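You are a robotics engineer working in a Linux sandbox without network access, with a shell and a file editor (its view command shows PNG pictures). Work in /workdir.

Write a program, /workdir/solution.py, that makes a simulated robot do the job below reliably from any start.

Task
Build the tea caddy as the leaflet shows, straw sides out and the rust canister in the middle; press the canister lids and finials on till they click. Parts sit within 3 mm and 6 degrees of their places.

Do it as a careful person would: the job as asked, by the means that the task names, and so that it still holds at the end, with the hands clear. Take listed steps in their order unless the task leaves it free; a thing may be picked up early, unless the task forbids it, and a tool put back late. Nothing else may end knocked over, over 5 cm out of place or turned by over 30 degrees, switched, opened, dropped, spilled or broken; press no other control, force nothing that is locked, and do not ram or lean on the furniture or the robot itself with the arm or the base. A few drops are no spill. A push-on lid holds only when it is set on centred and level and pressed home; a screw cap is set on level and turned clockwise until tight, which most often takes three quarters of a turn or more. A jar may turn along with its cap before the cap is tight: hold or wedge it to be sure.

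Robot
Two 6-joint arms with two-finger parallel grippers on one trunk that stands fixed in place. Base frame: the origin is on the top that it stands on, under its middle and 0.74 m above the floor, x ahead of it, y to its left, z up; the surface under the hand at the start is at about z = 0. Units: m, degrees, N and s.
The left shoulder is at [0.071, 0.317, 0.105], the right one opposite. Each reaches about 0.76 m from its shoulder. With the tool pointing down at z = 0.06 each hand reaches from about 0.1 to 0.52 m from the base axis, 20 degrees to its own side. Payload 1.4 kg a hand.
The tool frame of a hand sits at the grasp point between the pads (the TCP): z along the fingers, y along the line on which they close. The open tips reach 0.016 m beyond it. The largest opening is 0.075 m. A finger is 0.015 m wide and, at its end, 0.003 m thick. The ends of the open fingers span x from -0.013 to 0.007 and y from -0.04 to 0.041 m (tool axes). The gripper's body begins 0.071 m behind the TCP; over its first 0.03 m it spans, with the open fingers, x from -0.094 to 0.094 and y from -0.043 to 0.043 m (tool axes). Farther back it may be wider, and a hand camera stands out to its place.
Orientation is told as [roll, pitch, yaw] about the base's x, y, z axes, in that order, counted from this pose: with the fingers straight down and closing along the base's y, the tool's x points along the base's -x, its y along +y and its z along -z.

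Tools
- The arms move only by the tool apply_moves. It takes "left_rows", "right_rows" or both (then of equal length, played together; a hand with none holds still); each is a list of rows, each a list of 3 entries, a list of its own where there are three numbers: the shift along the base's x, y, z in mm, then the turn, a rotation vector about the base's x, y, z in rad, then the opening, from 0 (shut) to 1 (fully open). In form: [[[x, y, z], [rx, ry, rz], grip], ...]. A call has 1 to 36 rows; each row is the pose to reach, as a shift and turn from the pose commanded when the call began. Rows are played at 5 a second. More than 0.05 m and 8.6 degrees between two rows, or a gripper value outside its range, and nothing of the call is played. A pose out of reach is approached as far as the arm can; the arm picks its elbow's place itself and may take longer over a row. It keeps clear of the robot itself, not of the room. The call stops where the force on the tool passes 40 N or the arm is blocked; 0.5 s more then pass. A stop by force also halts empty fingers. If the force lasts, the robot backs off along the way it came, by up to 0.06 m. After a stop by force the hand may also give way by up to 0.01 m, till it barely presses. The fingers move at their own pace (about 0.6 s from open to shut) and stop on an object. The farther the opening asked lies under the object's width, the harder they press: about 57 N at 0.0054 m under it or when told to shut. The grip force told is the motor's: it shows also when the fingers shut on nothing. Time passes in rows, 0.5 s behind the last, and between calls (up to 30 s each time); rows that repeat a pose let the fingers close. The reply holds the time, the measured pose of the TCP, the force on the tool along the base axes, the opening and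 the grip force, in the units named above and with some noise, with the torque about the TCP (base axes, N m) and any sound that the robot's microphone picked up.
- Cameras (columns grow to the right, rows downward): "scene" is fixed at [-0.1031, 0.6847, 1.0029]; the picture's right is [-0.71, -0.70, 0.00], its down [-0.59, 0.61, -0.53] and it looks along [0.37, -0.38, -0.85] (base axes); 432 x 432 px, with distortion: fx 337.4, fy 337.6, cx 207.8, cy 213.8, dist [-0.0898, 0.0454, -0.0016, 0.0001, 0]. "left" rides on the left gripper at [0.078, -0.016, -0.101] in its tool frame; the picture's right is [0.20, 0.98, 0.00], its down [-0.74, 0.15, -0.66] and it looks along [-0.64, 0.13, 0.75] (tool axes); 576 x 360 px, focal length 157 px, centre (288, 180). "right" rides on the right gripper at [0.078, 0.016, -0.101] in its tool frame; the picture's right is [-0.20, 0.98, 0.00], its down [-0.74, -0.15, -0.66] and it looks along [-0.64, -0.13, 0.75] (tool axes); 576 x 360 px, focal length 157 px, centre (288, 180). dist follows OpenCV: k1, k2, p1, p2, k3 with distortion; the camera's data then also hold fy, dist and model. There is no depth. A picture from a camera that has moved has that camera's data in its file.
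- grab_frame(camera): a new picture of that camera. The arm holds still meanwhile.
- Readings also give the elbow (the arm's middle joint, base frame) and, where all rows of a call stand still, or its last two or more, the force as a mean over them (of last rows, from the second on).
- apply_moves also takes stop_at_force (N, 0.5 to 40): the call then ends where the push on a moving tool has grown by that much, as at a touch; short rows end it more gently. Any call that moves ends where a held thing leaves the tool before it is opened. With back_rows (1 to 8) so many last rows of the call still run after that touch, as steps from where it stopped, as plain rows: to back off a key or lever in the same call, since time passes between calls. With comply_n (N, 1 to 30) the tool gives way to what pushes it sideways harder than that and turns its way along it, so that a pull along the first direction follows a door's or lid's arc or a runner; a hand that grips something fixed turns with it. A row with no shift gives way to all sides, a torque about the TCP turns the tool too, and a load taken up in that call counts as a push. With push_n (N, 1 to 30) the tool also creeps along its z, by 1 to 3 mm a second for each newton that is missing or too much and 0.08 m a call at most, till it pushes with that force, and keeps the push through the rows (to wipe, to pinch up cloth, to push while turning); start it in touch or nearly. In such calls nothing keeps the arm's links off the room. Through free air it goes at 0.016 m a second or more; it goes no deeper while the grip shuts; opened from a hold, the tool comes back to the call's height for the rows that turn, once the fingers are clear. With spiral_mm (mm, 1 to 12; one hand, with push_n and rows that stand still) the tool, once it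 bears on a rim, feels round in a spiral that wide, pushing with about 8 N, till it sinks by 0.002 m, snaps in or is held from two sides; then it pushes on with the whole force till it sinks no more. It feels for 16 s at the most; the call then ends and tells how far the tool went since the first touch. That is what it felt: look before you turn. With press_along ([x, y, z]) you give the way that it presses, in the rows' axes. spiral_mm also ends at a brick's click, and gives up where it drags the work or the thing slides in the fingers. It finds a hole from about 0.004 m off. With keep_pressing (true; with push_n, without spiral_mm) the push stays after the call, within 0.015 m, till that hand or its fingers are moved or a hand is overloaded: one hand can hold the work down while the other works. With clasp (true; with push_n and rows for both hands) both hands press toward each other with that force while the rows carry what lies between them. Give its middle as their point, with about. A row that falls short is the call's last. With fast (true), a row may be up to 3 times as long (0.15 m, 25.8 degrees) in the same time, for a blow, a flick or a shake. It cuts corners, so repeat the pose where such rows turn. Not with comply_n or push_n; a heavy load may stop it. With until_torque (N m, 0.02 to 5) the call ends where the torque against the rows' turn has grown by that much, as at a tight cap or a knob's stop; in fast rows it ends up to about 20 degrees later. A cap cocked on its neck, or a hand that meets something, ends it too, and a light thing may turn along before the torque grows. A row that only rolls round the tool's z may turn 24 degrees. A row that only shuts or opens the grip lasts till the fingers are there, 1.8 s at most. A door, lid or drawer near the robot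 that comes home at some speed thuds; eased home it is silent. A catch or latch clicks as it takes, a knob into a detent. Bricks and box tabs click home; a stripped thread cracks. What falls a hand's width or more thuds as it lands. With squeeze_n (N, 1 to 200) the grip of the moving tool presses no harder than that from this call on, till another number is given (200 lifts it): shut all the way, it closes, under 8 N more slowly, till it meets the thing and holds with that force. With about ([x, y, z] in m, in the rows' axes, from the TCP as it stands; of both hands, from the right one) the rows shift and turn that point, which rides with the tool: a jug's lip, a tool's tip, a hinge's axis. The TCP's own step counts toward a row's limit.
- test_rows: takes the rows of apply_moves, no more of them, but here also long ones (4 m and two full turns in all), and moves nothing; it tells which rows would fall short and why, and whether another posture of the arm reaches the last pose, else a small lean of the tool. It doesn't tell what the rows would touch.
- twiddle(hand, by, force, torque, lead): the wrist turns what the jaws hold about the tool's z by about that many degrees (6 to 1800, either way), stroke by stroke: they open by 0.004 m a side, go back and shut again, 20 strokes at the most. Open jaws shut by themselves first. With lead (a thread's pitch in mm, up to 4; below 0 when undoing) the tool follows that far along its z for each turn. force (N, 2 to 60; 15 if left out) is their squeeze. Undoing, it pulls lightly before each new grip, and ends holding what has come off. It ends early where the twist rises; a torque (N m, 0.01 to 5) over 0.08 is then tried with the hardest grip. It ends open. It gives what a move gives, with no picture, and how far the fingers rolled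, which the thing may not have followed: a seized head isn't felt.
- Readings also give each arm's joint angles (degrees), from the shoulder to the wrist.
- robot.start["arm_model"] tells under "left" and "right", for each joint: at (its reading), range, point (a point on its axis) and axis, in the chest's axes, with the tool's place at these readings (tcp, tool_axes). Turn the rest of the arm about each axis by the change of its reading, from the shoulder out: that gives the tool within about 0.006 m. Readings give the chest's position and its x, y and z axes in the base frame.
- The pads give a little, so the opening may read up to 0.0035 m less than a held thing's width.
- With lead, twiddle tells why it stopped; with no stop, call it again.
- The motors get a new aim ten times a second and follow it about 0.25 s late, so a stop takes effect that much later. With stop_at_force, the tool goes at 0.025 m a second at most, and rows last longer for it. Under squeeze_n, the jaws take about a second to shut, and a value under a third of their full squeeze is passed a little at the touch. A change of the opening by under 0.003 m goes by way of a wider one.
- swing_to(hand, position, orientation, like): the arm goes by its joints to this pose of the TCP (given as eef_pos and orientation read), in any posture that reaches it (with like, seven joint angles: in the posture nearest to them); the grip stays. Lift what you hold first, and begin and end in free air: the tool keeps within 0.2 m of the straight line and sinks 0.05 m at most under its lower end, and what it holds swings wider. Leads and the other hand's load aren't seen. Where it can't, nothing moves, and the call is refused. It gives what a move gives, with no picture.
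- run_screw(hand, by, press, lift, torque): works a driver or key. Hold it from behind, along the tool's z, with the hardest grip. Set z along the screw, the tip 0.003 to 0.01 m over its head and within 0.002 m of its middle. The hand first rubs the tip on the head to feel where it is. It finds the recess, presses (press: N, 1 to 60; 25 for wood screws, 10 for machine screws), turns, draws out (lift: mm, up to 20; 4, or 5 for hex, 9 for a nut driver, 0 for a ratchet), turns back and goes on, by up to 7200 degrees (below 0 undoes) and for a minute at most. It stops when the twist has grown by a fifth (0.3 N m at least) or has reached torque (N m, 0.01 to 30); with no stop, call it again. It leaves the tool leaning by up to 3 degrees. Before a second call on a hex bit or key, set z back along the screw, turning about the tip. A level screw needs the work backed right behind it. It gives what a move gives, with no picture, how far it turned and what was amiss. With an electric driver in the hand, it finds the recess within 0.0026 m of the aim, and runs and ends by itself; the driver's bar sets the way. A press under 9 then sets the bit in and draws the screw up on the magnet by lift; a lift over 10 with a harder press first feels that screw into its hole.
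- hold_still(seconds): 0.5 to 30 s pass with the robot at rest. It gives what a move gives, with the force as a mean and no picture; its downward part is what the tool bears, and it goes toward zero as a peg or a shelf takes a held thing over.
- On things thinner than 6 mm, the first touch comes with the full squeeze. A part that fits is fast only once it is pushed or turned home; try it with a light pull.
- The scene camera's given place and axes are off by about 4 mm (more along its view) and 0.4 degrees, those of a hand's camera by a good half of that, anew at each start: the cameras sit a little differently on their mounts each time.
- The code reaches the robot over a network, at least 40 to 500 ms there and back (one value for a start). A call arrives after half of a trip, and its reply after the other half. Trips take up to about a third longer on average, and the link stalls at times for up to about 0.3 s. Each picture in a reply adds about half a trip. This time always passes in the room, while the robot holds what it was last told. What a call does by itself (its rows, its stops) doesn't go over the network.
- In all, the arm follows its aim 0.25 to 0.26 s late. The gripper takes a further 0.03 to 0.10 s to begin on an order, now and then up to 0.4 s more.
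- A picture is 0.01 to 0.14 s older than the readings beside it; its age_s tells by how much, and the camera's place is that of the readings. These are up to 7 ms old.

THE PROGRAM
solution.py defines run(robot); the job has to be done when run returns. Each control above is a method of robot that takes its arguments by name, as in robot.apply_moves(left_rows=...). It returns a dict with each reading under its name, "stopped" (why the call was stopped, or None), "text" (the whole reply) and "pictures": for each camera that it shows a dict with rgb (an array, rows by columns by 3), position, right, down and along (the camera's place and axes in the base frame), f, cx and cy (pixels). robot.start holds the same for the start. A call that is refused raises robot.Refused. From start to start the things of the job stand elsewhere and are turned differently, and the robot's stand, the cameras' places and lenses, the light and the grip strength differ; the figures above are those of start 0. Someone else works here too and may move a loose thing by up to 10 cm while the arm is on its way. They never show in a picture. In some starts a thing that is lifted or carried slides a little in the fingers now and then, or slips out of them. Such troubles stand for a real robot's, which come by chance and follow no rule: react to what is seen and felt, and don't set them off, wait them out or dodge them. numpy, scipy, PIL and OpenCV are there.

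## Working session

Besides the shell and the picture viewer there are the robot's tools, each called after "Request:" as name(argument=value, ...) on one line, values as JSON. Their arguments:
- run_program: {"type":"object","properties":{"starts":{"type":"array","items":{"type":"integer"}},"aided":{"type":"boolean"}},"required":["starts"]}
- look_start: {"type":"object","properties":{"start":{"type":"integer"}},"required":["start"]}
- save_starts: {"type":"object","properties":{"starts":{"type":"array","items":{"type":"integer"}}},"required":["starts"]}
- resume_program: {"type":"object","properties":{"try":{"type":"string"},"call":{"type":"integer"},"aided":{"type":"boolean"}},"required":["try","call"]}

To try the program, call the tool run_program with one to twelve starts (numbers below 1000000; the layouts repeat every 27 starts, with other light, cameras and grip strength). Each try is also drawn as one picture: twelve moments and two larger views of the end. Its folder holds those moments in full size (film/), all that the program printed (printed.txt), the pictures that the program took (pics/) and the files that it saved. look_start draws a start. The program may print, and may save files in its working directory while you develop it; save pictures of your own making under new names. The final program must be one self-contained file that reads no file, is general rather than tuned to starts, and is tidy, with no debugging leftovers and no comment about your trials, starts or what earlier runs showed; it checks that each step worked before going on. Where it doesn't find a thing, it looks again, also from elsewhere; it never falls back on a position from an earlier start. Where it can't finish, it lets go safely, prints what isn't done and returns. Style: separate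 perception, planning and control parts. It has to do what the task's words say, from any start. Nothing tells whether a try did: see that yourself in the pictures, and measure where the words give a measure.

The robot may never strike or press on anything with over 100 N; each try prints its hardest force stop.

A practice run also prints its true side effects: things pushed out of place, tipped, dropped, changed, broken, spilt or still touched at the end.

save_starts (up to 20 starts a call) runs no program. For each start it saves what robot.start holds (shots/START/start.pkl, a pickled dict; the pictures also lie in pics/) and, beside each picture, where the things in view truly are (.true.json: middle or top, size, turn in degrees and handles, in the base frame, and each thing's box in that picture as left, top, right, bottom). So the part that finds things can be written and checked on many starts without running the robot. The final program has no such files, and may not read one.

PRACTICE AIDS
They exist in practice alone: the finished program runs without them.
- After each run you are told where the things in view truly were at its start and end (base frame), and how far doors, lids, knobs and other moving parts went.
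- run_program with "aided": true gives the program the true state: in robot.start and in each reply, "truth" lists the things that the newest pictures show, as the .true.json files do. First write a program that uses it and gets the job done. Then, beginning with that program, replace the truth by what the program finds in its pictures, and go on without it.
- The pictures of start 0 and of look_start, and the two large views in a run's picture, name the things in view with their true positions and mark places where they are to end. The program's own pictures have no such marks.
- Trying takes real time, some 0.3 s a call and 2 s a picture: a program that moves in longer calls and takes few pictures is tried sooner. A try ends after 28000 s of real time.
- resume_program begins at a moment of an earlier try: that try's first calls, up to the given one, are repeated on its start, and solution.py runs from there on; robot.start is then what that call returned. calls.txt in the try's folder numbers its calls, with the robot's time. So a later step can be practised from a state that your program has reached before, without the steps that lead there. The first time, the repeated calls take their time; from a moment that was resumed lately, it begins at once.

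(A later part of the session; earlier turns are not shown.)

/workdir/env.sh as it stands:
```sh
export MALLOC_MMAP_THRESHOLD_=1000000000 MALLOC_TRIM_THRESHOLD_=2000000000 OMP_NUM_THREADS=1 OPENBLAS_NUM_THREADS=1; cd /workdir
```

Request:
run_program(starts=[108,109,110,111,112,113,114,115,116,117])

```text
start 108: the program ran to its end; ended at 1073 s after 850 calls; force stops 0; side effects: none; picture: runs/040_start108/film.png
truly, at the start (base frame, m): caddy plinth middle [0.337, 0.208, 0.048], turned -24.0 degrees; teal tea canister middle [0.248, 0.655, 0.021], turned 79.0 degrees; rust tea canister middle [0.473, 0.558, 0.021], turned -1.0 degrees; golden tea canister middle [0.466, 0.636, 0.021], turned -29.0 degrees; grooved post middle [0.167, 0.587, 0.03], turned 61.0 degrees; grooved post middle [0.352, 0.724, 0.03], turned -54.0 degrees; grooved post middle [0.627, 0.568, 0.03], turned -30.0 degrees; grooved post middle [0.278, 0.373, 0.03], turned 7.0 degrees; short straw panel middle [0.199, 0.467, 0.035], turned -78.0 degrees; short straw panel middle [0.238, 0.476, 0.035], turned -78.0 degrees; long straw panel middle [0.277, 0.484, 0.035], turned -78.0 degrees; long straw panel middle [0.316, 0.492, 0.035], turned -78.0 degrees; caddy collar middle [0.302, -0.051, 0.005], turned -91.0 degrees; sunburst lid middle [0.45, -0.014, 0.016], turned -88.0 degrees; canister lid middle [0.328, -0.205, 0.006], turned 166.0 degrees; canister lid middle [0.57, -0.1, 0.006], turned -73.0 degrees
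truly, at the end (base frame, m): caddy plinth middle [0.337, 0.208, 0.048], turned -24.0 degrees; grooved post middle [0.243, 0.195, 0.048], turned -25.0 degrees; caddy collar middle [0.338, 0.207, 0.083], turned -24.0 degrees; sunburst lid middle [0.338, 0.207, 0.097], turned 156.0 degrees; brass finial middle [0.244, 0.195, 0.1], turned -124.0 degrees; brass finial middle [0.431, 0.22, 0.1], turned -50.0 degrees; brass finial middle [0.389, 0.129, 0.1], turned 136.0 degrees; panel rack middle [0.257, 0.48, 0.009], turned -78.0 degrees; thick pale wedge middle [0.295, -0.577, 0.009], turned 178.0 degrees
The tea caddy is built.

start 109: the program ran to its end; ended at 1209 s after 877 calls; force stops 0; side effects: none; picture: runs/040_start109/film.png
truly, at the start (base frame, m): caddy plinth middle [0.249, 0.217, 0.048], turned 23.0 degrees; teal tea canister middle [0.118, 0.566, 0.021], turned 32.0 degrees; rust tea canister middle [0.214, 0.401, 0.021], turned 39.0 degrees; golden tea canister middle [0.203, 0.635, 0.021], turned 27.0 degrees; grooved post middle [0.317, 0.396, 0.03], turned -74.0 degrees; grooved post middle [0.317, 0.621, 0.03], turned -135.0 degrees; grooved post middle [0.534, 0.512, 0.03], turned 21.0 degrees; grooved post middle [0.482, 0.499, 0.03], turned 92.0 degrees; short straw panel middle [0.254, 0.499, 0.035], turned -89.0 degrees; short straw panel middle [0.294, 0.5, 0.035], turned -89.0 degrees; long straw panel middle [0.334, 0.501, 0.035], turned -89.0 degrees; long straw panel middle [0.374, 0.502, 0.035], turned -89.0 degrees; caddy collar middle [0.25, -0.048, 0.005], turned -67.0 degrees; sunburst lid middle [0.431, -0.073, 0.016], turned 91.0 degrees; canister lid middle [0.279, -0.223, 0.006], turned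 139.0 degrees; canister lid middle [0.405, -0.199, 0.006], turned 34.0 degrees
truly, at the end (base frame, m): caddy plinth middle [0.249, 0.217, 0.048], turned 23.0 degrees; grooved post middle [0.195, 0.14, 0.048], turned -66.0 degrees; grooved post middle [0.303, 0.295, 0.048], turned -157.0 degrees; grooved post middle [0.156, 0.231, 0.048], turned 25.0 degrees; grooved post middle [0.342, 0.203, 0.048], turned 109.0 degrees; short straw panel middle [0.176, 0.185, 0.048], turned -66.0 degrees; long straw panel middle [0.23, 0.264, 0.048], turned -156.0 degrees; long straw panel middle [0.268, 0.172, 0.048], turned 24.0 degrees; caddy collar middle [0.25, 0.217, 0.083], turned 23.0 degrees; sunburst lid middle [0.25, 0.217, 0.097], turned 23.0 degrees; brass finial middle [0.342, 0.203, 0.1], turned 165.0 degrees; brass finial middle [0.156, 0.231, 0.1], turned 25.0 degrees; brass finial middle [0.302, 0.295, 0.1], turned -111.0 degrees; brass finial middle [0.196, 0.14, 0.1], turned -7.0 degrees
The tea caddy is built.

start 110: the program ran to its end; ended at 901 s after 753 calls; force stops 0; side effects: none; picture: runs/040_start110/film.png
truly, at the start (base frame, m): caddy plinth middle [0.224, 0.239, 0.048], turned -92.0 degrees; teal tea canister middle [0.319, 0.607, 0.021], turned 140.0 degrees; rust tea canister middle [0.424, 0.638, 0.021], turned 4.0 degrees; golden tea canister middle [0.544, 0.583, 0.021], turned 82.0 degrees; grooved post middle [0.283, 0.677, 0.03], turned 62.0 degrees; grooved post middle [0.506, 0.481, 0.03], turned -137.0 degrees; grooved post middle [0.434, 0.563, 0.03], turned 108.0 degrees; grooved post middle [0.499, 0.285, 0.03], turned -35.0 degrees; short straw panel middle [0.202, 0.408, 0.035],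 turned -67.0 degrees; short straw panel middle [0.239, 0.424, 0.035], turned -67.0 degrees; long straw panel middle [0.275, 0.44, 0.035], turned -67.0 degrees; long straw panel middle [0.312, 0.455, 0.035], turned -67.0 degrees; caddy collar middle [0.258, -0.034, 0.005], turned -120.0 degrees; sunburst lid middle [0.471, -0.024, 0.016], turned 50.0 degrees; canister lid middle [0.209, -0.214, 0.006], turned -51.0 degrees; canister lid middle [0.346, -0.23, 0.006], turned -23.0 degrees
truly, at the end (base frame, m): caddy plinth middle [0.224, 0.239, 0.048], turned -92.0 degrees; grooved post middle [0.176, 0.321, 0.048], turned -92.0 degrees; grooved post middle [0.271, 0.157, 0.048], turned 88.0 degrees; grooved post middle [0.171, 0.161, 0.048], turned -93.0 degrees; short straw panel middle [0.221, 0.158, 0.048], turned -2.0 degrees; long straw panel middle [0.174, 0.24, 0.048], turned -92.0 degrees; caddy collar middle [0.224, 0.239, 0.083], turned -92.0 degrees; sunburst lid middle [0.225, 0.238, 0.097], turned 88.0 degrees; brass finial middle [0.177, 0.321, 0.1], turned -51.0 degrees; brass finial middle [0.277, 0.317, 0.1], turned -120.0 degrees; brass finial middle [0.171, 0.161, 0.1], turned -2.0 degrees; brass finial middle [0.271, 0.157, 0.1], turned -22.0 degrees
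The tea caddy is built.

start 111: the program ran to its end; ended at 1317 s after 888 calls; force stops 0; side effects: none; picture: runs/040_start111/film.png
truly, at the start (base frame, m): caddy plinth middle [0.34, 0.23, 0.048], turned -90.0 degrees; teal tea canister middle [0.361, 0.682, 0.021], turned -61.0 degrees; rust tea canister middle [0.512, 0.736, 0.021], turned 90.0 degrees; golden tea canister middle [0.064, 0.619, 0.021], turned 0.0 degrees; grooved post middle [0.606, 0.597, 0.03], turned 116.0 degrees; grooved post middle [0.443, 0.515, 0.03], turned -119.0 degrees; grooved post middle [0.499, 0.324, 0.03], turned -73.0 degrees; grooved post middle [0.343, 0.374, 0.03], turned 72.0 degrees; short straw panel middle [0.249, 0.503, 0.035], turned -87.0 degrees; short straw panel middle [0.289, 0.505, 0.035], turned -87.0 degrees; long straw panel middle [0.329, 0.507, 0.035], turned -87.0 degrees; long straw panel middle [0.369, 0.509, 0.035], turned -87.0 degrees; caddy collar middle [0.241, -0.042, 0.005], turned -83.0 degrees; sunburst lid middle [0.556, -0.012, 0.016], turned 11.0 degrees; canister lid middle [0.455, -0.144, 0.006], turned -60.0 degrees; canister lid middle [0.295, -0.294, 0.006], turned 21.0 degrees
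truly, at the end (base frame, m): caddy plinth middle [0.34, 0.23, 0.048], turned -90.0 degrees; grooved post middle [0.391, 0.15, 0.048], turned 88.0 degrees; grooved post middle [0.291, 0.15, 0.048], turned 178.0 degrees; grooved post middle [0.29, 0.31, 0.048], turned 91.0 degrees; short straw panel middle [0.341, 0.149, 0.048], turned 1.0 degrees; caddy collar middle [0.34, 0.23, 0.083], turned -90.0 degrees; sunburst lid middle [0.339, 0.229, 0.097], turned 90.0 degrees; brass finial middle [0.29, 0.31, 0.1], turned -45.0 degrees; brass finial middle [0.29, 0.15, 0.1], turned 44.0 degrees; brass finial middle [0.39, 0.31, 0.1], turned -59.0 degrees
The tea caddy is built.

start 112: the program ran to its end; ended at 1156 s after 660 calls; force stops 0; side effects: none; picture: runs/040_start112/film.png
truly, at the start (base frame, m): caddy plinth middle [0.35, 0.246, 0.048], turned -94.0 degrees; teal tea canister middle [0.338, 0.717, 0.021], turned -5.0 degrees; rust tea canister middle [0.51, 0.546, 0.021], turned 3.0 degrees; golden tea canister middle [0.166, 0.374, 0.021], turned -87.0 degrees; grooved post middle [0.292, 0.53, 0.03], turned 102.0 degrees; grooved post middle [0.362, 0.559, 0.03], turned 59.0 degrees; grooved post middle [0.467, 0.352, 0.03], turned -77.0 degrees; grooved post middle [0.129, 0.51, 0.03], turned -4.0 degrees; short straw panel middle [0.277, 0.417, 0.035], turned -73.0 degrees; short straw panel middle [0.316, 0.429, 0.035], turned -73.0 degrees; long straw panel middle [0.354, 0.441, 0.035], turned -73.0 degrees; long straw panel middle [0.392, 0.453, 0.035], turned -73.0 degrees; caddy collar middle [0.26, -0.001, 0.005], turned -175.0 degrees; sunburst lid middle [0.499, -0.072, 0.016], turned 31.0 degrees;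 canister lid middle [0.53, -0.209, 0.006], turned 48.0 degrees; canister lid middle [0.327, -0.216, 0.006], turned 12.0 degrees
truly, at the end (base frame, m): caddy plinth middle [0.351, 0.246, 0.048], turned -94.0 degrees; grooved post middle [0.395, 0.163, 0.048], turned 85.0 degrees; grooved post middle [0.307, 0.33, 0.048], turned -94.0 degrees; grooved post middle [0.295, 0.17, 0.048], turned -96.0 degrees; short straw panel middle [0.345, 0.166, 0.048], turned -4.0 degrees; long straw panel middle [0.301, 0.25, 0.048], turned -94.0 degrees; caddy collar middle [0.35, 0.246, 0.083], turned 86.0 degrees; sunburst lid middle [0.35, 0.245, 0.097], turned -94.0 degrees; brass finial middle [0.295, 0.17, 0.1], turned 152.0 degrees; brass finial middle [0.406, 0.322, 0.1], turned -91.0 degrees; brass finial middle [0.307, 0.329, 0.1], turned 160.0 degrees; brass finial middle [0.395, 0.162, 0.1], turned 120.0 degrees
The tea caddy is built.

start 113: the program ran to its end; ended at 1326 s after 889 calls; force stops 0; side effects: none; picture: runs/040_start113/film.png
truly, at the start (base frame, m): caddy plinth middle [0.252, 0.211, 0.048], turned -11.0 degrees; teal tea canister middle [0.422, 0.485, 0.021], turned -99.0 degrees; rust tea canister middle [0.329, 0.62, 0.021], turned -10.0 degrees; golden tea canister middle [0.482, 0.417, 0.021], turned 8.0 degrees; grooved post middle [0.473, 0.659, 0.03], turned 111.0 degrees; grooved post middle [0.474, 0.243, 0.03], turned 161.0 degrees; grooved post middle [0.134, 0.422, 0.012], turned -52.0 degrees; grooved post middle [0.525, 0.626, 0.03], turned 56.0 degrees; short straw panel middle [0.216, 0.451, 0.035], turned -117.0 degrees; short straw panel middle [0.251, 0.432, 0.035], turned -117.0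 degrees; long straw panel middle [0.287, 0.414, 0.035], turned -117.0 degrees; long straw panel middle [0.322, 0.395, 0.035], turned -117.0 degrees; caddy collar middle [0.223, -0.026, 0.005], turned -64.0 degrees; sunburst lid middle [0.45, -0.037, 0.016], turned -81.0 degrees; canister lid middle [0.465, -0.174, 0.006], turned 147.0 degrees; canister lid middle [0.578, -0.274, 0.006], turned -150.0 degrees
truly, at the end (base frame, m): caddy plinth middle [0.252, 0.211, 0.048], turned -11.0 degrees; grooved post middle [0.321, 0.147, 0.048], turned 78.0 degrees; grooved post middle [0.183, 0.276, 0.048], turned 169.0 degrees; grooved post middle [0.164, 0.178, 0.048], turned -11.0 degrees; short straw panel middle [0.173, 0.226, 0.048], turned -101.0 degrees; caddy collar middle [0.253, 0.212, 0.083], turned -11.0 degrees; sunburst lid middle [0.253, 0.212, 0.097], turned 169.0 degrees; brass finial middle [0.34, 0.245, 0.1], turned -98.0 degrees; brass finial middle [0.321, 0.147, 0.1], turned 92.0 degrees; brass finial middle [0.183, 0.276, 0.1], turned 102.0 degrees; brass finial middle [0.164, 0.178, 0.1], turned -34.0 degrees
The tea caddy is built.

start 114: the program ran to its end; ended at 1093 s after 838 calls; force stops 0; side effects: none; picture: runs/040_start114/film.png
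truly, at the start (base frame, m): caddy plinth middle [0.318, 0.213, 0.048], turned -88.0 degrees; teal tea canister middle [0.525, 0.655, 0.021], turned -69.0 degrees; rust tea canister middle [0.436, 0.714, 0.021], turned 123.0 degrees; golden tea canister middle [0.45, 0.591, 0.021], turned 30.0 degrees; grooved post middle [0.28, 0.559, 0.03], turned 0.0 degrees; grooved post middle [0.145, 0.416, 0.03], turned 138.0 degrees; grooved post middle [0.425, 0.194, 0.03], turned -81.0 degrees; grooved post middle [0.27, 0.511, 0.03], turned -138.0 degrees; short straw panel middle [0.328, 0.483, 0.035], turned -107.0 degrees; short straw panel middle [0.367, 0.471, 0.035], turned -107.0 degrees; long straw panel middle [0.405, 0.459, 0.035], turned -107.0 degrees; long straw panel middle [0.443, 0.447, 0.035], turned -107.0 degrees; caddy collar middle [0.235, -0.024, 0.005], turned -95.0 degrees; sunburst lid middle [0.471, -0.099, 0.016], turned 146.0 degrees; canister lid middle [0.529, -0.247, 0.006], turned -149.0 degrees; canister lid middle [0.333, -0.186, 0.006], turned 70.0 degrees
truly, at the end (base frame, m): caddy plinth middle [0.318, 0.213, 0.048], turned -88.0 degrees; grooved post middle [0.265, 0.291, 0.048], turned -88.0 degrees; grooved post middle [0.371, 0.134, 0.048], turned 2.0 degrees; grooved post middle [0.271, 0.131, 0.048], turned -178.0 degrees; short straw panel middle [0.32, 0.132, 0.048], turned 2.0 degrees; caddy collar middle [0.318, 0.212, 0.083], turned -88.0 degrees; sunburst lid middle [0.318, 0.212, 0.097], turned -88.0 degrees; brass finial middle [0.365, 0.294, 0.1], turned 107.0 degrees; brass finial middle [0.265, 0.291, 0.1], turned -179.0 degrees; brass finial middle [0.271, 0.131, 0.1], turned 140.0 degrees; thick pale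 wedge middle [0.295, -0.577, 0.009], turned 178.0 degrees
The tea caddy is built.

start 115: the program ran to its end; ended at 1155 s after 898 calls; force stops 0; side effects: none; picture: runs/040_start115/film.png
truly, at the start (base frame, m): caddy plinth middle [0.355, 0.23, 0.048], turned -92.0 degrees; teal tea canister middle [0.178, 0.679, 0.021], turned 21.0 degrees; rust tea canister middle [0.523, 0.72, 0.021], turned -112.0 degrees; golden tea canister middle [0.418, 0.617, 0.021], turned -7.0 degrees; grooved post middle [0.247, 0.43, 0.03], turned 26.0 degrees; grooved post middle [0.27, 0.637, 0.03], turned -71.0 degrees; grooved post middle [0.541, 0.452, 0.03], turned 9.0 degrees; grooved post middle [0.209, 0.218, 0.03], turned -46.0 degrees; short straw panel middle [0.349, 0.485, 0.035], turned -102.0 degrees; short straw panel middle [0.388, 0.477, 0.035], turned -102.0 degrees; long straw panel middle [0.428, 0.469, 0.035], turned -102.0 degrees; long straw panel middle [0.467, 0.461, 0.035], turned -102.0 degrees; caddy collar middle [0.228, -0.042, 0.005], turned -109.0 degrees; sunburst lid middle [0.454, -0.012, 0.016], turned 94.0 degrees; canister lid middle [0.2, -0.251, 0.006], turned 28.0 degrees; canister lid middle [0.619, -0.052, 0.006], turned -126.0 degrees
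truly, at the end (base frame, m): caddy plinth middle [0.356, 0.23, 0.048], turned -92.0 degrees; grooved post middle [0.308, 0.312, 0.048], turned -1.0 degrees; grooved post middle [0.403, 0.149, 0.048], turned -6.0 degrees; grooved post middle [0.303, 0.152, 0.048], turned -1.0 degrees; short straw panel middle [0.353, 0.151, 0.048], turned -2.0 degrees; long straw panel middle [0.306, 0.232, 0.048], turned -92.0 degrees; caddy collar middle [0.355, 0.23, 0.083], turned -92.0 degrees; sunburst lid middle [0.356, 0.231, 0.097], turned 88.0 degrees; brass finial middle [0.403, 0.149, 0.1], turned 102.0 degrees; brass finial middle [0.308, 0.312, 0.1], turned -167.0 degrees; brass finial middle [0.408, 0.308, 0.1], turned -71.0 degrees; brass finial middle [0.303, 0.152, 0.1], turned 83.0 degrees
The tea caddy is built.

start 116: the program ran to its end; ended at 946 s after 663 calls; force stops 0; side effects: none; picture: runs/040_start116/film.png
truly, at the start (base frame, m): caddy plinth middle [0.221, 0.139, 0.048], turned -159.0 degrees; teal tea canister middle [0.477, 0.269, 0.021], turned 90.0 degrees; rust tea canister middle [0.276, 0.6, 0.021], turned -149.0 degrees; golden tea canister middle [0.488, 0.355, 0.021], turned -120.0 degrees; grooved post middle [0.327, 0.51, 0.03], turned -62.0 degrees; grooved post middle [0.193, 0.365, 0.03], turned -122.0 degrees; grooved post middle [0.454, 0.539, 0.03], turned -126.0 degrees; grooved post middle [0.455, 0.106, 0.03], turned -49.0 degrees; short straw panel middle [0.256, 0.36, 0.035], turned -87.0 degrees; short straw panel middle [0.296, 0.363, 0.035], turned -87.0 degrees; long straw panel middle [0.336, 0.365, 0.035], turned -87.0 degrees; long straw panel middle [0.376, 0.367, 0.035],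 turned -87.0 degrees; caddy collar middle [0.262, -0.133, 0.005], turned -84.0 degrees; sunburst lid middle [0.463, -0.052, 0.016], turned -93.0 degrees; canister lid middle [0.32, -0.286, 0.006], turned -22.0 degrees; canister lid middle [0.231, -0.297, 0.006], turned -106.0 degrees
truly, at the end (base frame, m): caddy plinth middle [0.221, 0.139, 0.048], turned -159.0 degrees; rust tea canister middle [0.22, 0.139, 0.039], turned 141.0 degrees; golden tea canister middle [0.264, 0.155, 0.039], turned -132.0 degrees; grooved post middle [0.164, 0.064, 0.048], turned -159.0 degrees; grooved post middle [0.277, 0.214, 0.048], turned -158.0 degrees; grooved post middle [0.128, 0.156, 0.048], turned -161.0 degrees; grooved post middle [0.313, 0.121, 0.048], turned -71.0 degrees; short straw panel middle [0.296, 0.168, 0.048], turned 112.0 degrees; long straw panel middle [0.238, 0.092, 0.048], turned 21.0 degrees; caddy collar middle [0.22, 0.139, 0.083], turned 21.0 degrees; sunburst lid middle [0.22, 0.138, 0.097], turned 21.0 degrees; canister lid middle [0.264, 0.155, 0.061], turned 163.0 degrees; canister lid middle [0.22, 0.139, 0.061], turned 79.0 degrees; canister lid middle [0.176, 0.121, 0.061], turned -113.0 degrees; brass finial middle [0.313, 0.121, 0.1], turned -106.0 degrees; brass finial middle [0.164, 0.063, 0.1], turned -110.0 degrees
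The tea caddy is built.

start 117: the program ran to its end; ended at 1020 s after 839 calls; force stops 0; side effects: none; picture: runs/040_start117/film.png
truly, at the start (base frame, m): caddy plinth middle [0.307, 0.231, 0.048], turned -93.0 degrees; teal tea canister middle [0.427, 0.648, 0.021], turned -137.0 degrees; rust tea canister middle [0.21, 0.729, 0.021], turned 23.0 degrees; golden tea canister middle [0.266, 0.641, 0.021], turned -42.0 degrees; grooved post middle [0.426, 0.558, 0.03], turned 7.0 degrees; grooved post middle [0.501, 0.541, 0.03], turned 95.0 degrees; grooved post middle [0.552, 0.532, 0.03], turned -100.0 degrees; grooved post middle [0.155, 0.192, 0.03], turned 37.0 degrees; short straw panel middle [0.169, 0.465, 0.035], turned -92.0 degrees; short straw panel middle [0.209, 0.464, 0.035], turned -92.0 degrees; long straw panel middle [0.249, 0.462, 0.035], turned -92.0 degrees; long straw panel middle [0.289, 0.461, 0.035], turned -92.0 degrees; caddy collar middle [0.215, -0.045, 0.005], turned -151.0 degrees; sunburst lid middle [0.463, -0.041, 0.016], turned -176.0 degrees; canister lid middle [0.362, -0.193, 0.006], turned 134.0 degrees; canister lid middle [0.432, -0.152, 0.006], turned 179.0 degrees
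truly, at the end (base frame, m): caddy plinth middle [0.307, 0.231, 0.048], turned -92.0 degrees; grooved post middle [0.261, 0.313, 0.048], turned -2.0 degrees; grooved post middle [0.354, 0.149, 0.048], turned 84.0 degrees; short straw panel middle [0.303, 0.151, 0.048], turned -2.0 degrees; long straw panel middle [0.258, 0.232, 0.048], turned -92.0 degrees; caddy collar middle [0.308, 0.231, 0.083], turned -92.0 degrees; sunburst lid middle [0.309, 0.231, 0.097], turned -92.0 degrees; brass finial middle [0.361, 0.309, 0.1], turned -133.0 degrees; brass finial middle [0.354, 0.149, 0.1], turned -40.0 degrees; brass finial middle [0.261, 0.313, 0.1], turned -77.0 degrees; brass finial middle [0.254, 0.153, 0.1], turned 14.0 degrees; panel rack middle [0.23, 0.463, 0.009], turned -91.0 degrees
The tea caddy is built.
```

```bash
cd /workdir; . ./env.sh; ls runs | tail -15; cmp solution.py built_v10.py && echo same; ls runs/040_start108; ls runs/040_start108/film; ls runs/040_start108/pics | tail -8; cat runs/040_start108/printed.txt; tail -5 runs/040_start108/calls.txt
```

```text
038_start105
038_start106
038_start107
039_start103
039_start107
040_start108
040_start109
040_start110
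040_start111
040_start112
040_start113
040_start114
040_start115
040_start116
040_start117
same
calls.txt
film
film.png
pics
printed.txt
solution.py
00_0s.png
01_44s.png
02_95s.png
03_147s.png
04_208s.png
05_259s.png
06_362s.png
07_450s.png
08_627s.png
09_870s.png
10_965s.png
11_1073s.png
889_left.json
889_left.png
892_left.json
892_left.png
896_left.json
896_left.png
899_left.json
899_left.png
The tea caddy is built.
846 1065.8 s apply_moves
847 1067.2 s apply_moves
848 1067.3 s grab_frame
849 1068.7 s apply_moves
850 1073.0 s apply_moves
```

```bash
cd /workdir; . ./env.sh; python - <<'E'
from PIL import Image
import glob
for s in range(108,118):
    d=f'runs/040_start{s}'
    f=sorted(glob.glob(d+'/film/*.png'))
    print(s, Image.open(d+'/film.png').size, Image.open(f[-1]).size, f[-1], len(open(d+'/calls.txt').readlines()), len(glob.glob(d+'/pics/*.png')))
E
```

```text
108 (1280, 1000) (640, 400) runs/040_start108/film/11_1073s.png 850 221
109 (1280, 1000) (640, 400) runs/040_start109/film/11_1209s.png 877 223
110 (1280, 1000) (640, 400) runs/040_start110/film/11_901s.png 753 197
111 (1280, 1000) (640, 400) runs/040_start111/film/11_1317s.png 888 242
112 (1280, 1000) (640, 400) runs/040_start112/film/11_1156s.png 660 196
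113 (1280, 1000) (640, 400) runs/040_start113/film/11_1326s.png 889 233
114 (1280, 1000) (640, 400) runs/040_start114/film/11_1093s.png 838 227
115 (1280, 1000) (640, 400) runs/040_start115/film/11_1155s.png 898 249
116 (1280, 1000) (640, 400) runs/040_start116/film/11_946s.png 663 179
117 (1280, 1000) (640, 400) runs/040_start117/film/11_1020s.png 839 227
```

View /workdir/runs/040_start108/film.png

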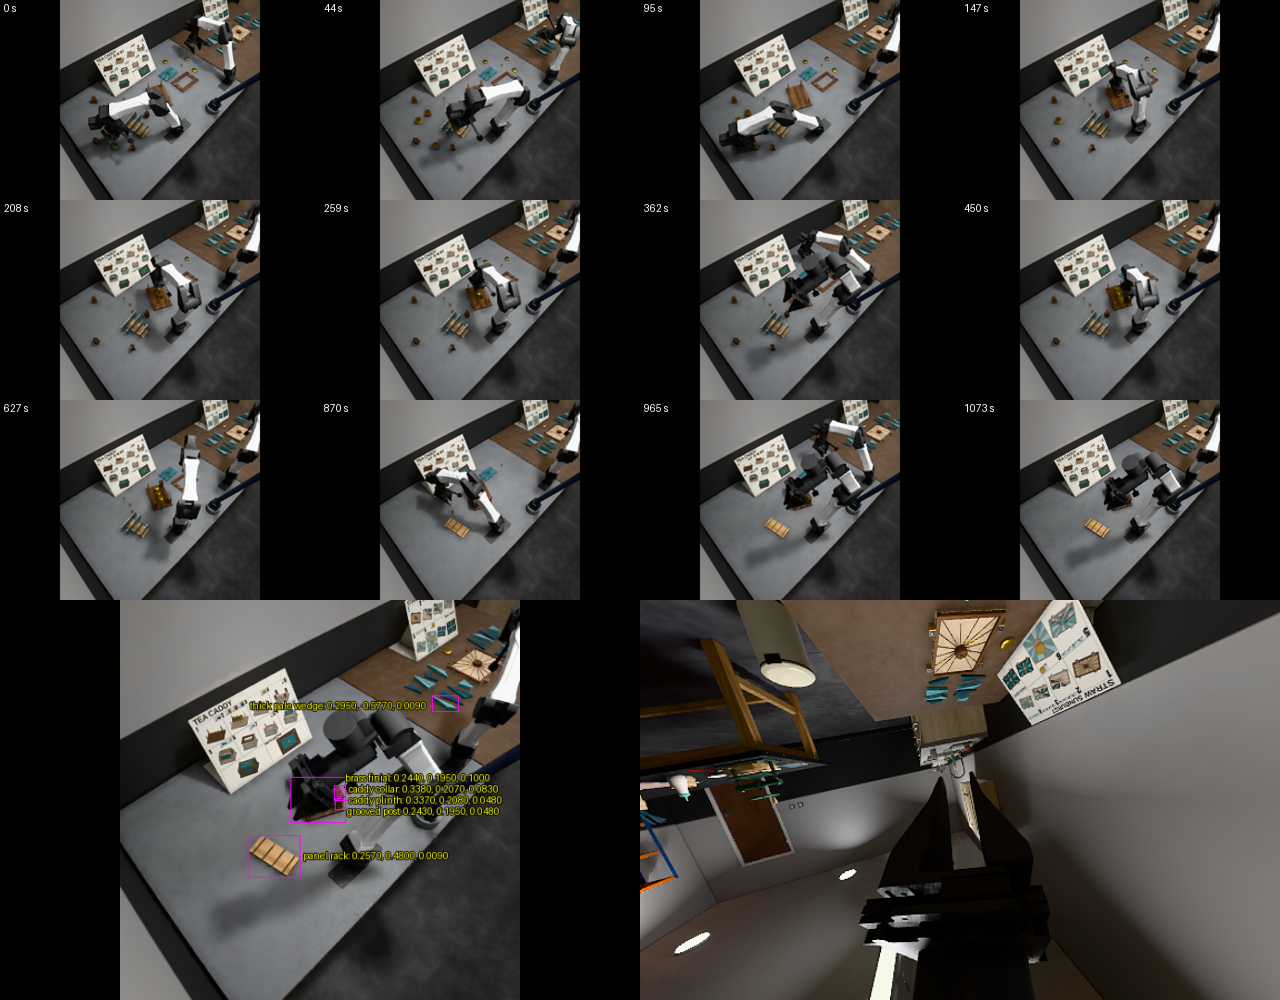

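```bash
cd /workdir; . ./env.sh; python - <<'E'
from PIL import Image, ImageDraw
import glob,re,os
rows=[]
for part,(a,b) in enumerate([(108,113),(113,118)]):
    W=Image.new('RGB',(576*3,360*5))
    for i,s in enumerate(range(a,b)):
        d=f'runs/040_start{s}'
        f=sorted(glob.glob(d+'/pics/*.png'),key=lambda p:int(os.path.basename(p).split('_')[0]))
        f=[p for p in f if 'scene' not in p]
        for j,p in enumerate(f[-3:]):
            im=Image.open(p).convert('RGB')
            ImageDraw.Draw(im).text((4,4),f'{s} '+os.path.basename(p),fill=(255,255,0))
            W.paste(im,(576*j,360*i))
    W.save(f'v/end{part}.png')
E
```

```text
(no output)
```

View /workdir/v/end0.png

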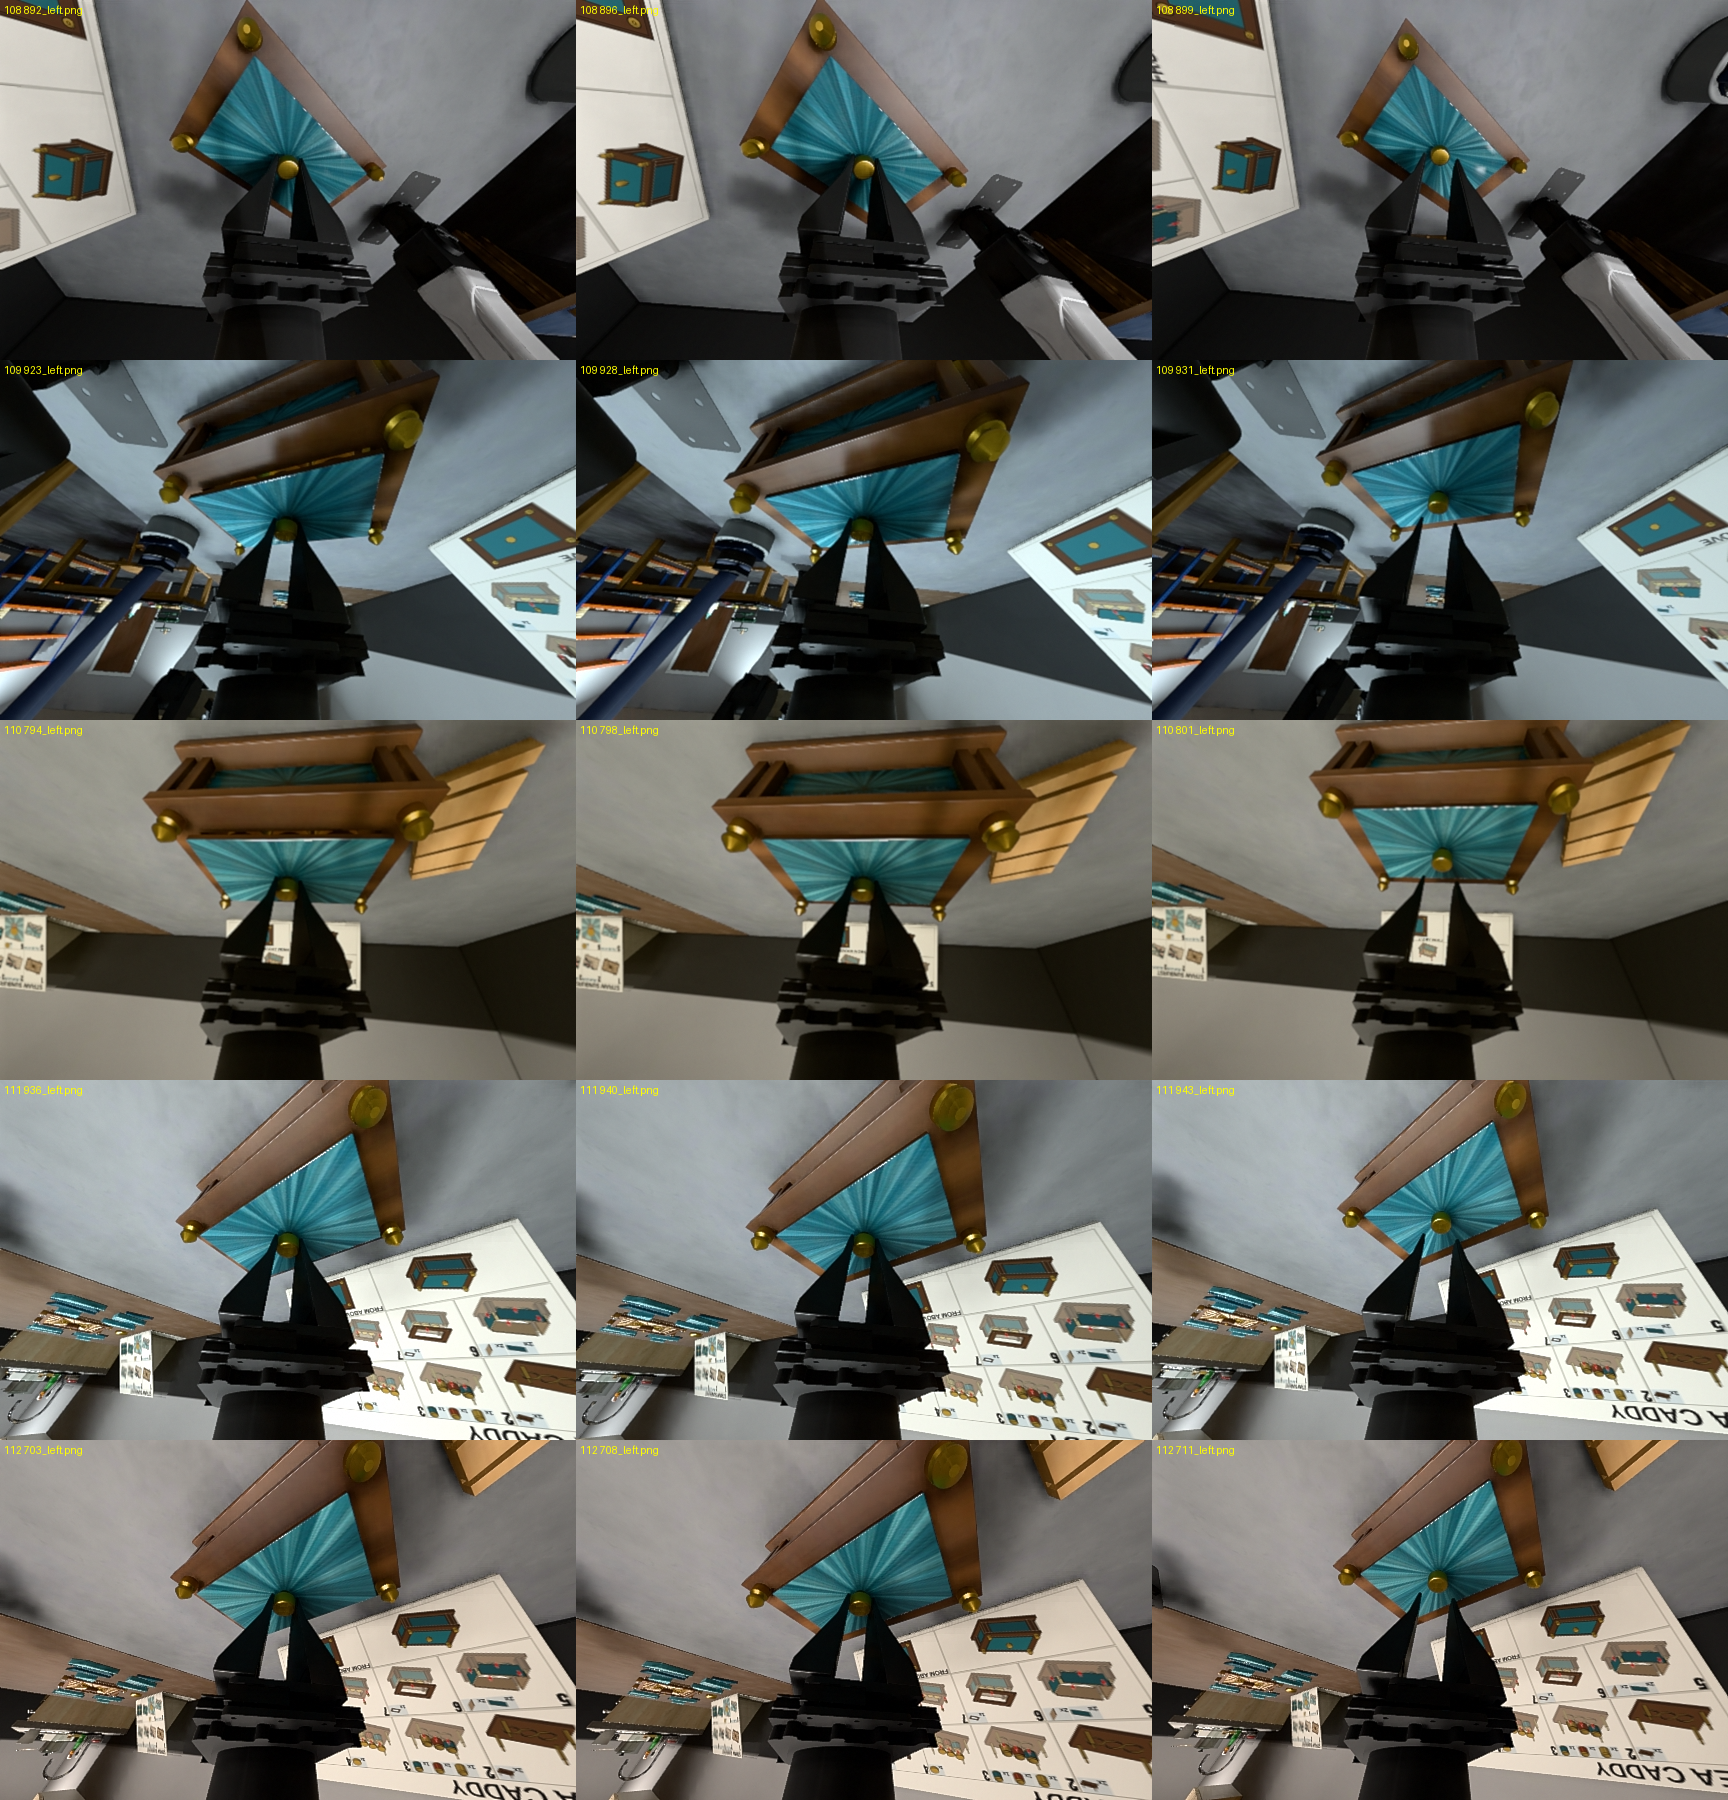

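View /workdir/v/end1.png

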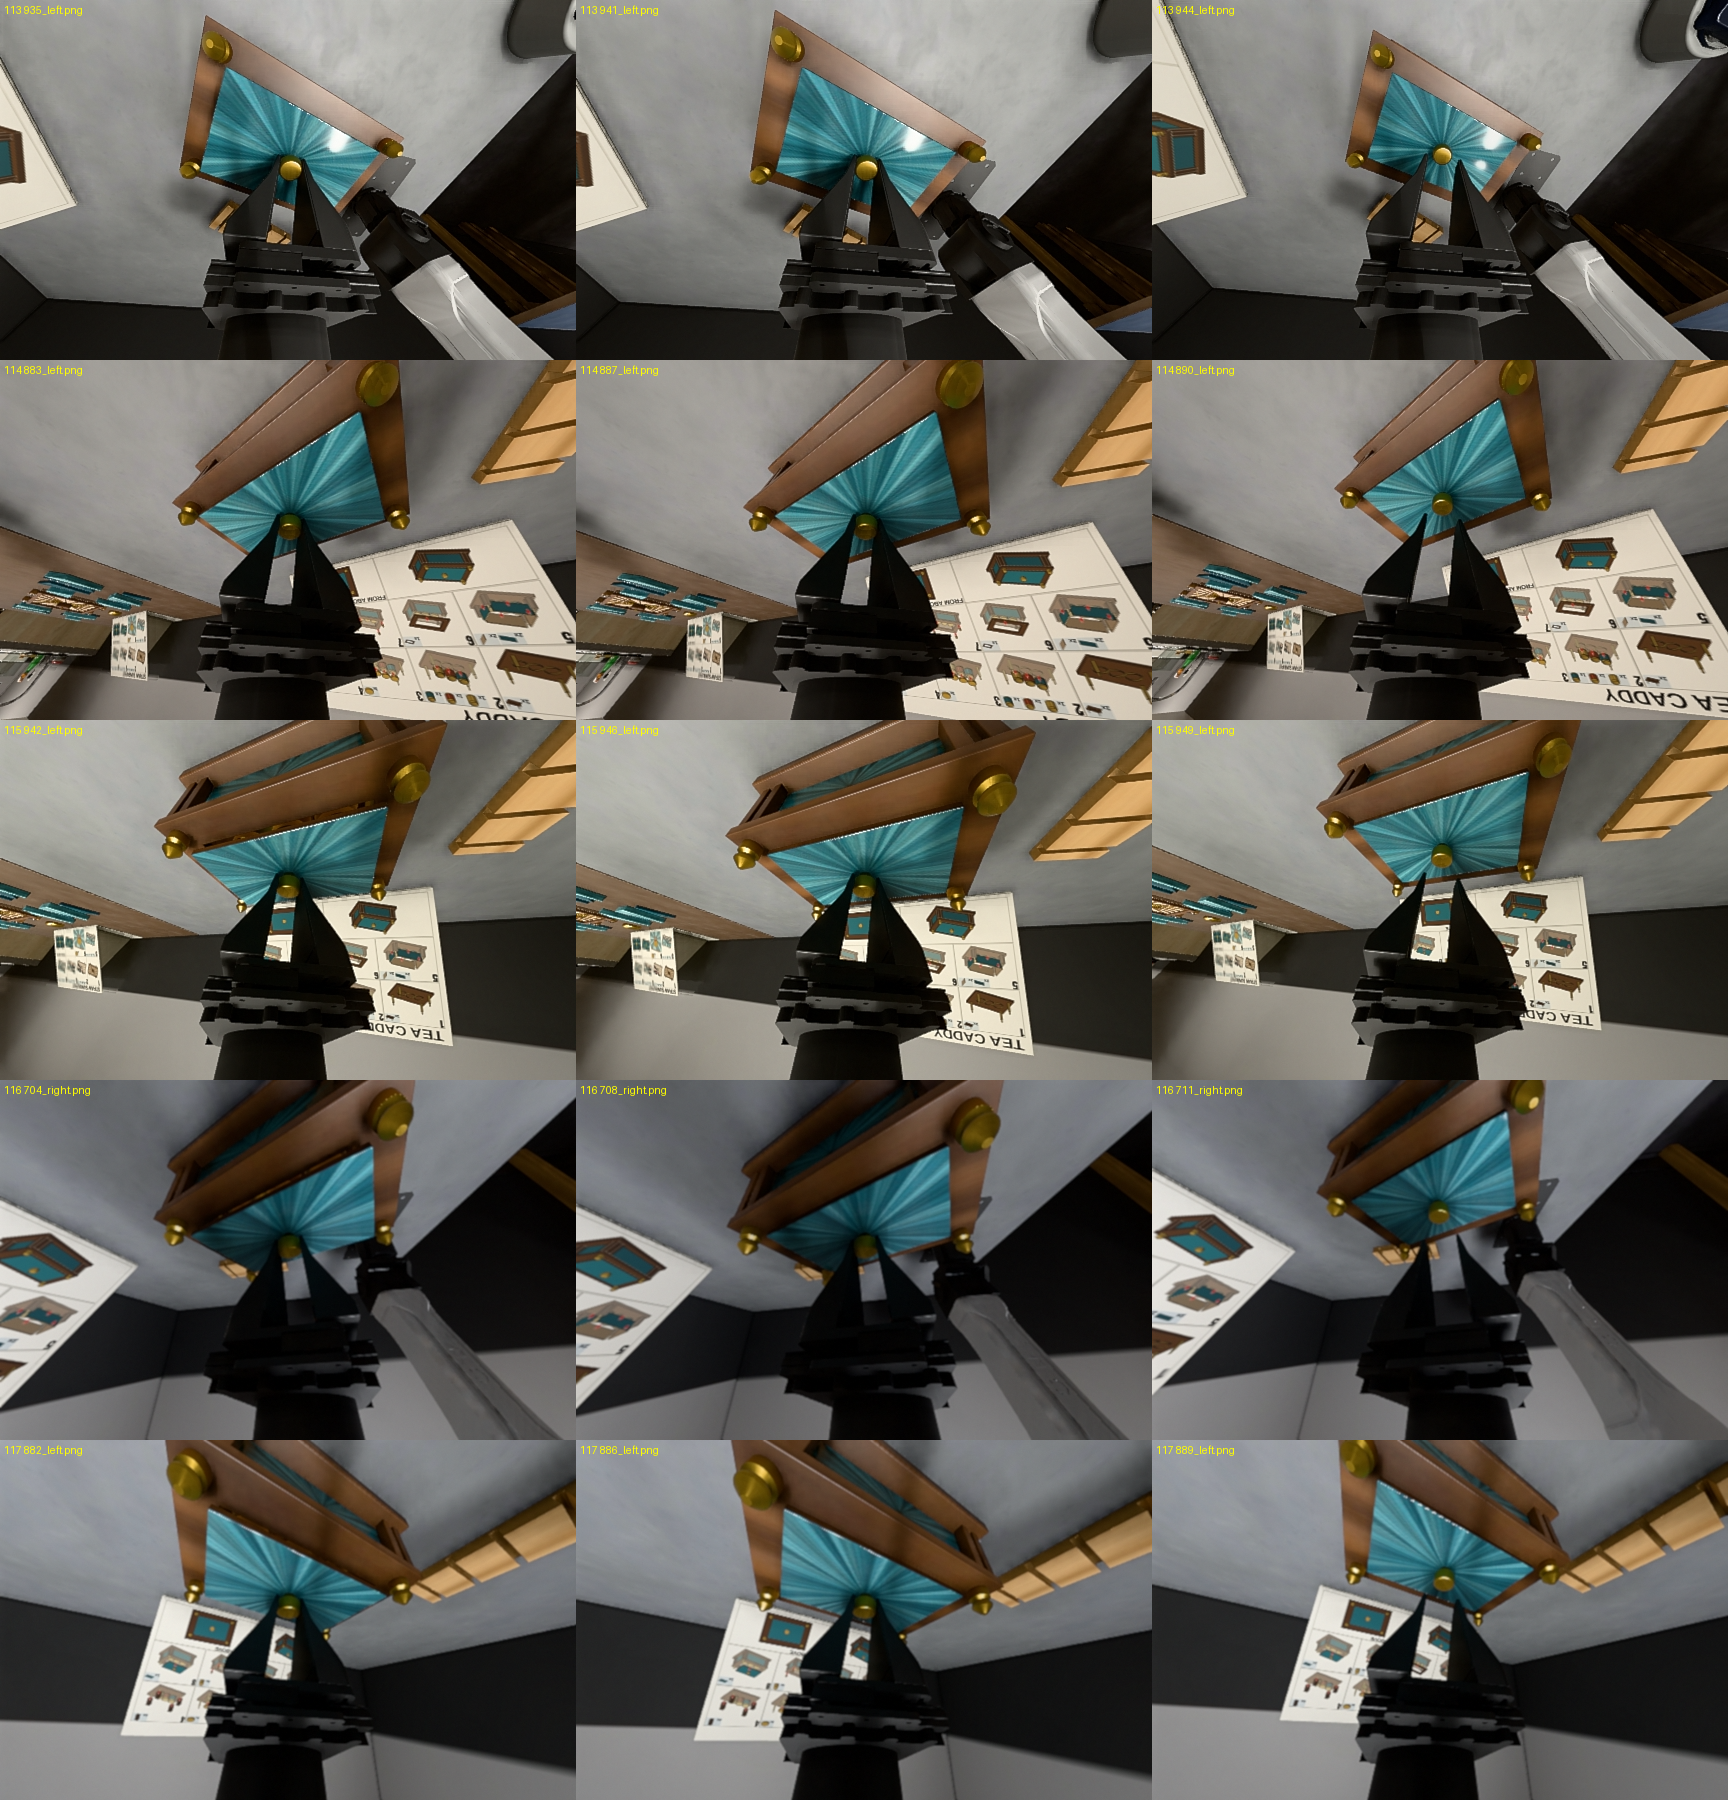

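```bash
cd /workdir; . ./env.sh; cat > dev/whole.py <<'E'
from PIL import Image, ImageDraw
import glob,os,sys
import numpy as np
for s in range(108,118):
    d=f'runs/040_start{s}'
    f=sorted(glob.glob(d+'/pics/*.png'),key=lambda p:int(os.path.basename(p).split('_')[0]))
    f=[p for p in f if 'scene' not in p]
    cols=14; w,h=140,105
    W=Image.new('RGB',(w*cols,h*((len(f)+cols-1)//cols)))
    for j,p in enumerate(f):
        im=Image.open(p).convert('RGB').crop((128,10,448,250)).resize((w,h),Image.LANCZOS)
        im=Image.fromarray((255*(np.asarray(im)/255.)**0.7).astype('uint8'))
        ImageDraw.Draw(im).text((2,h-12),os.path.basename(p)[:5],fill=(255,255,0))
        W.paste(im,(w*(j%cols),h*(j//cols)))
    W.save(f'v/whole{s}.png')
E
python dev/whole.py
```

```text
(no output)
```

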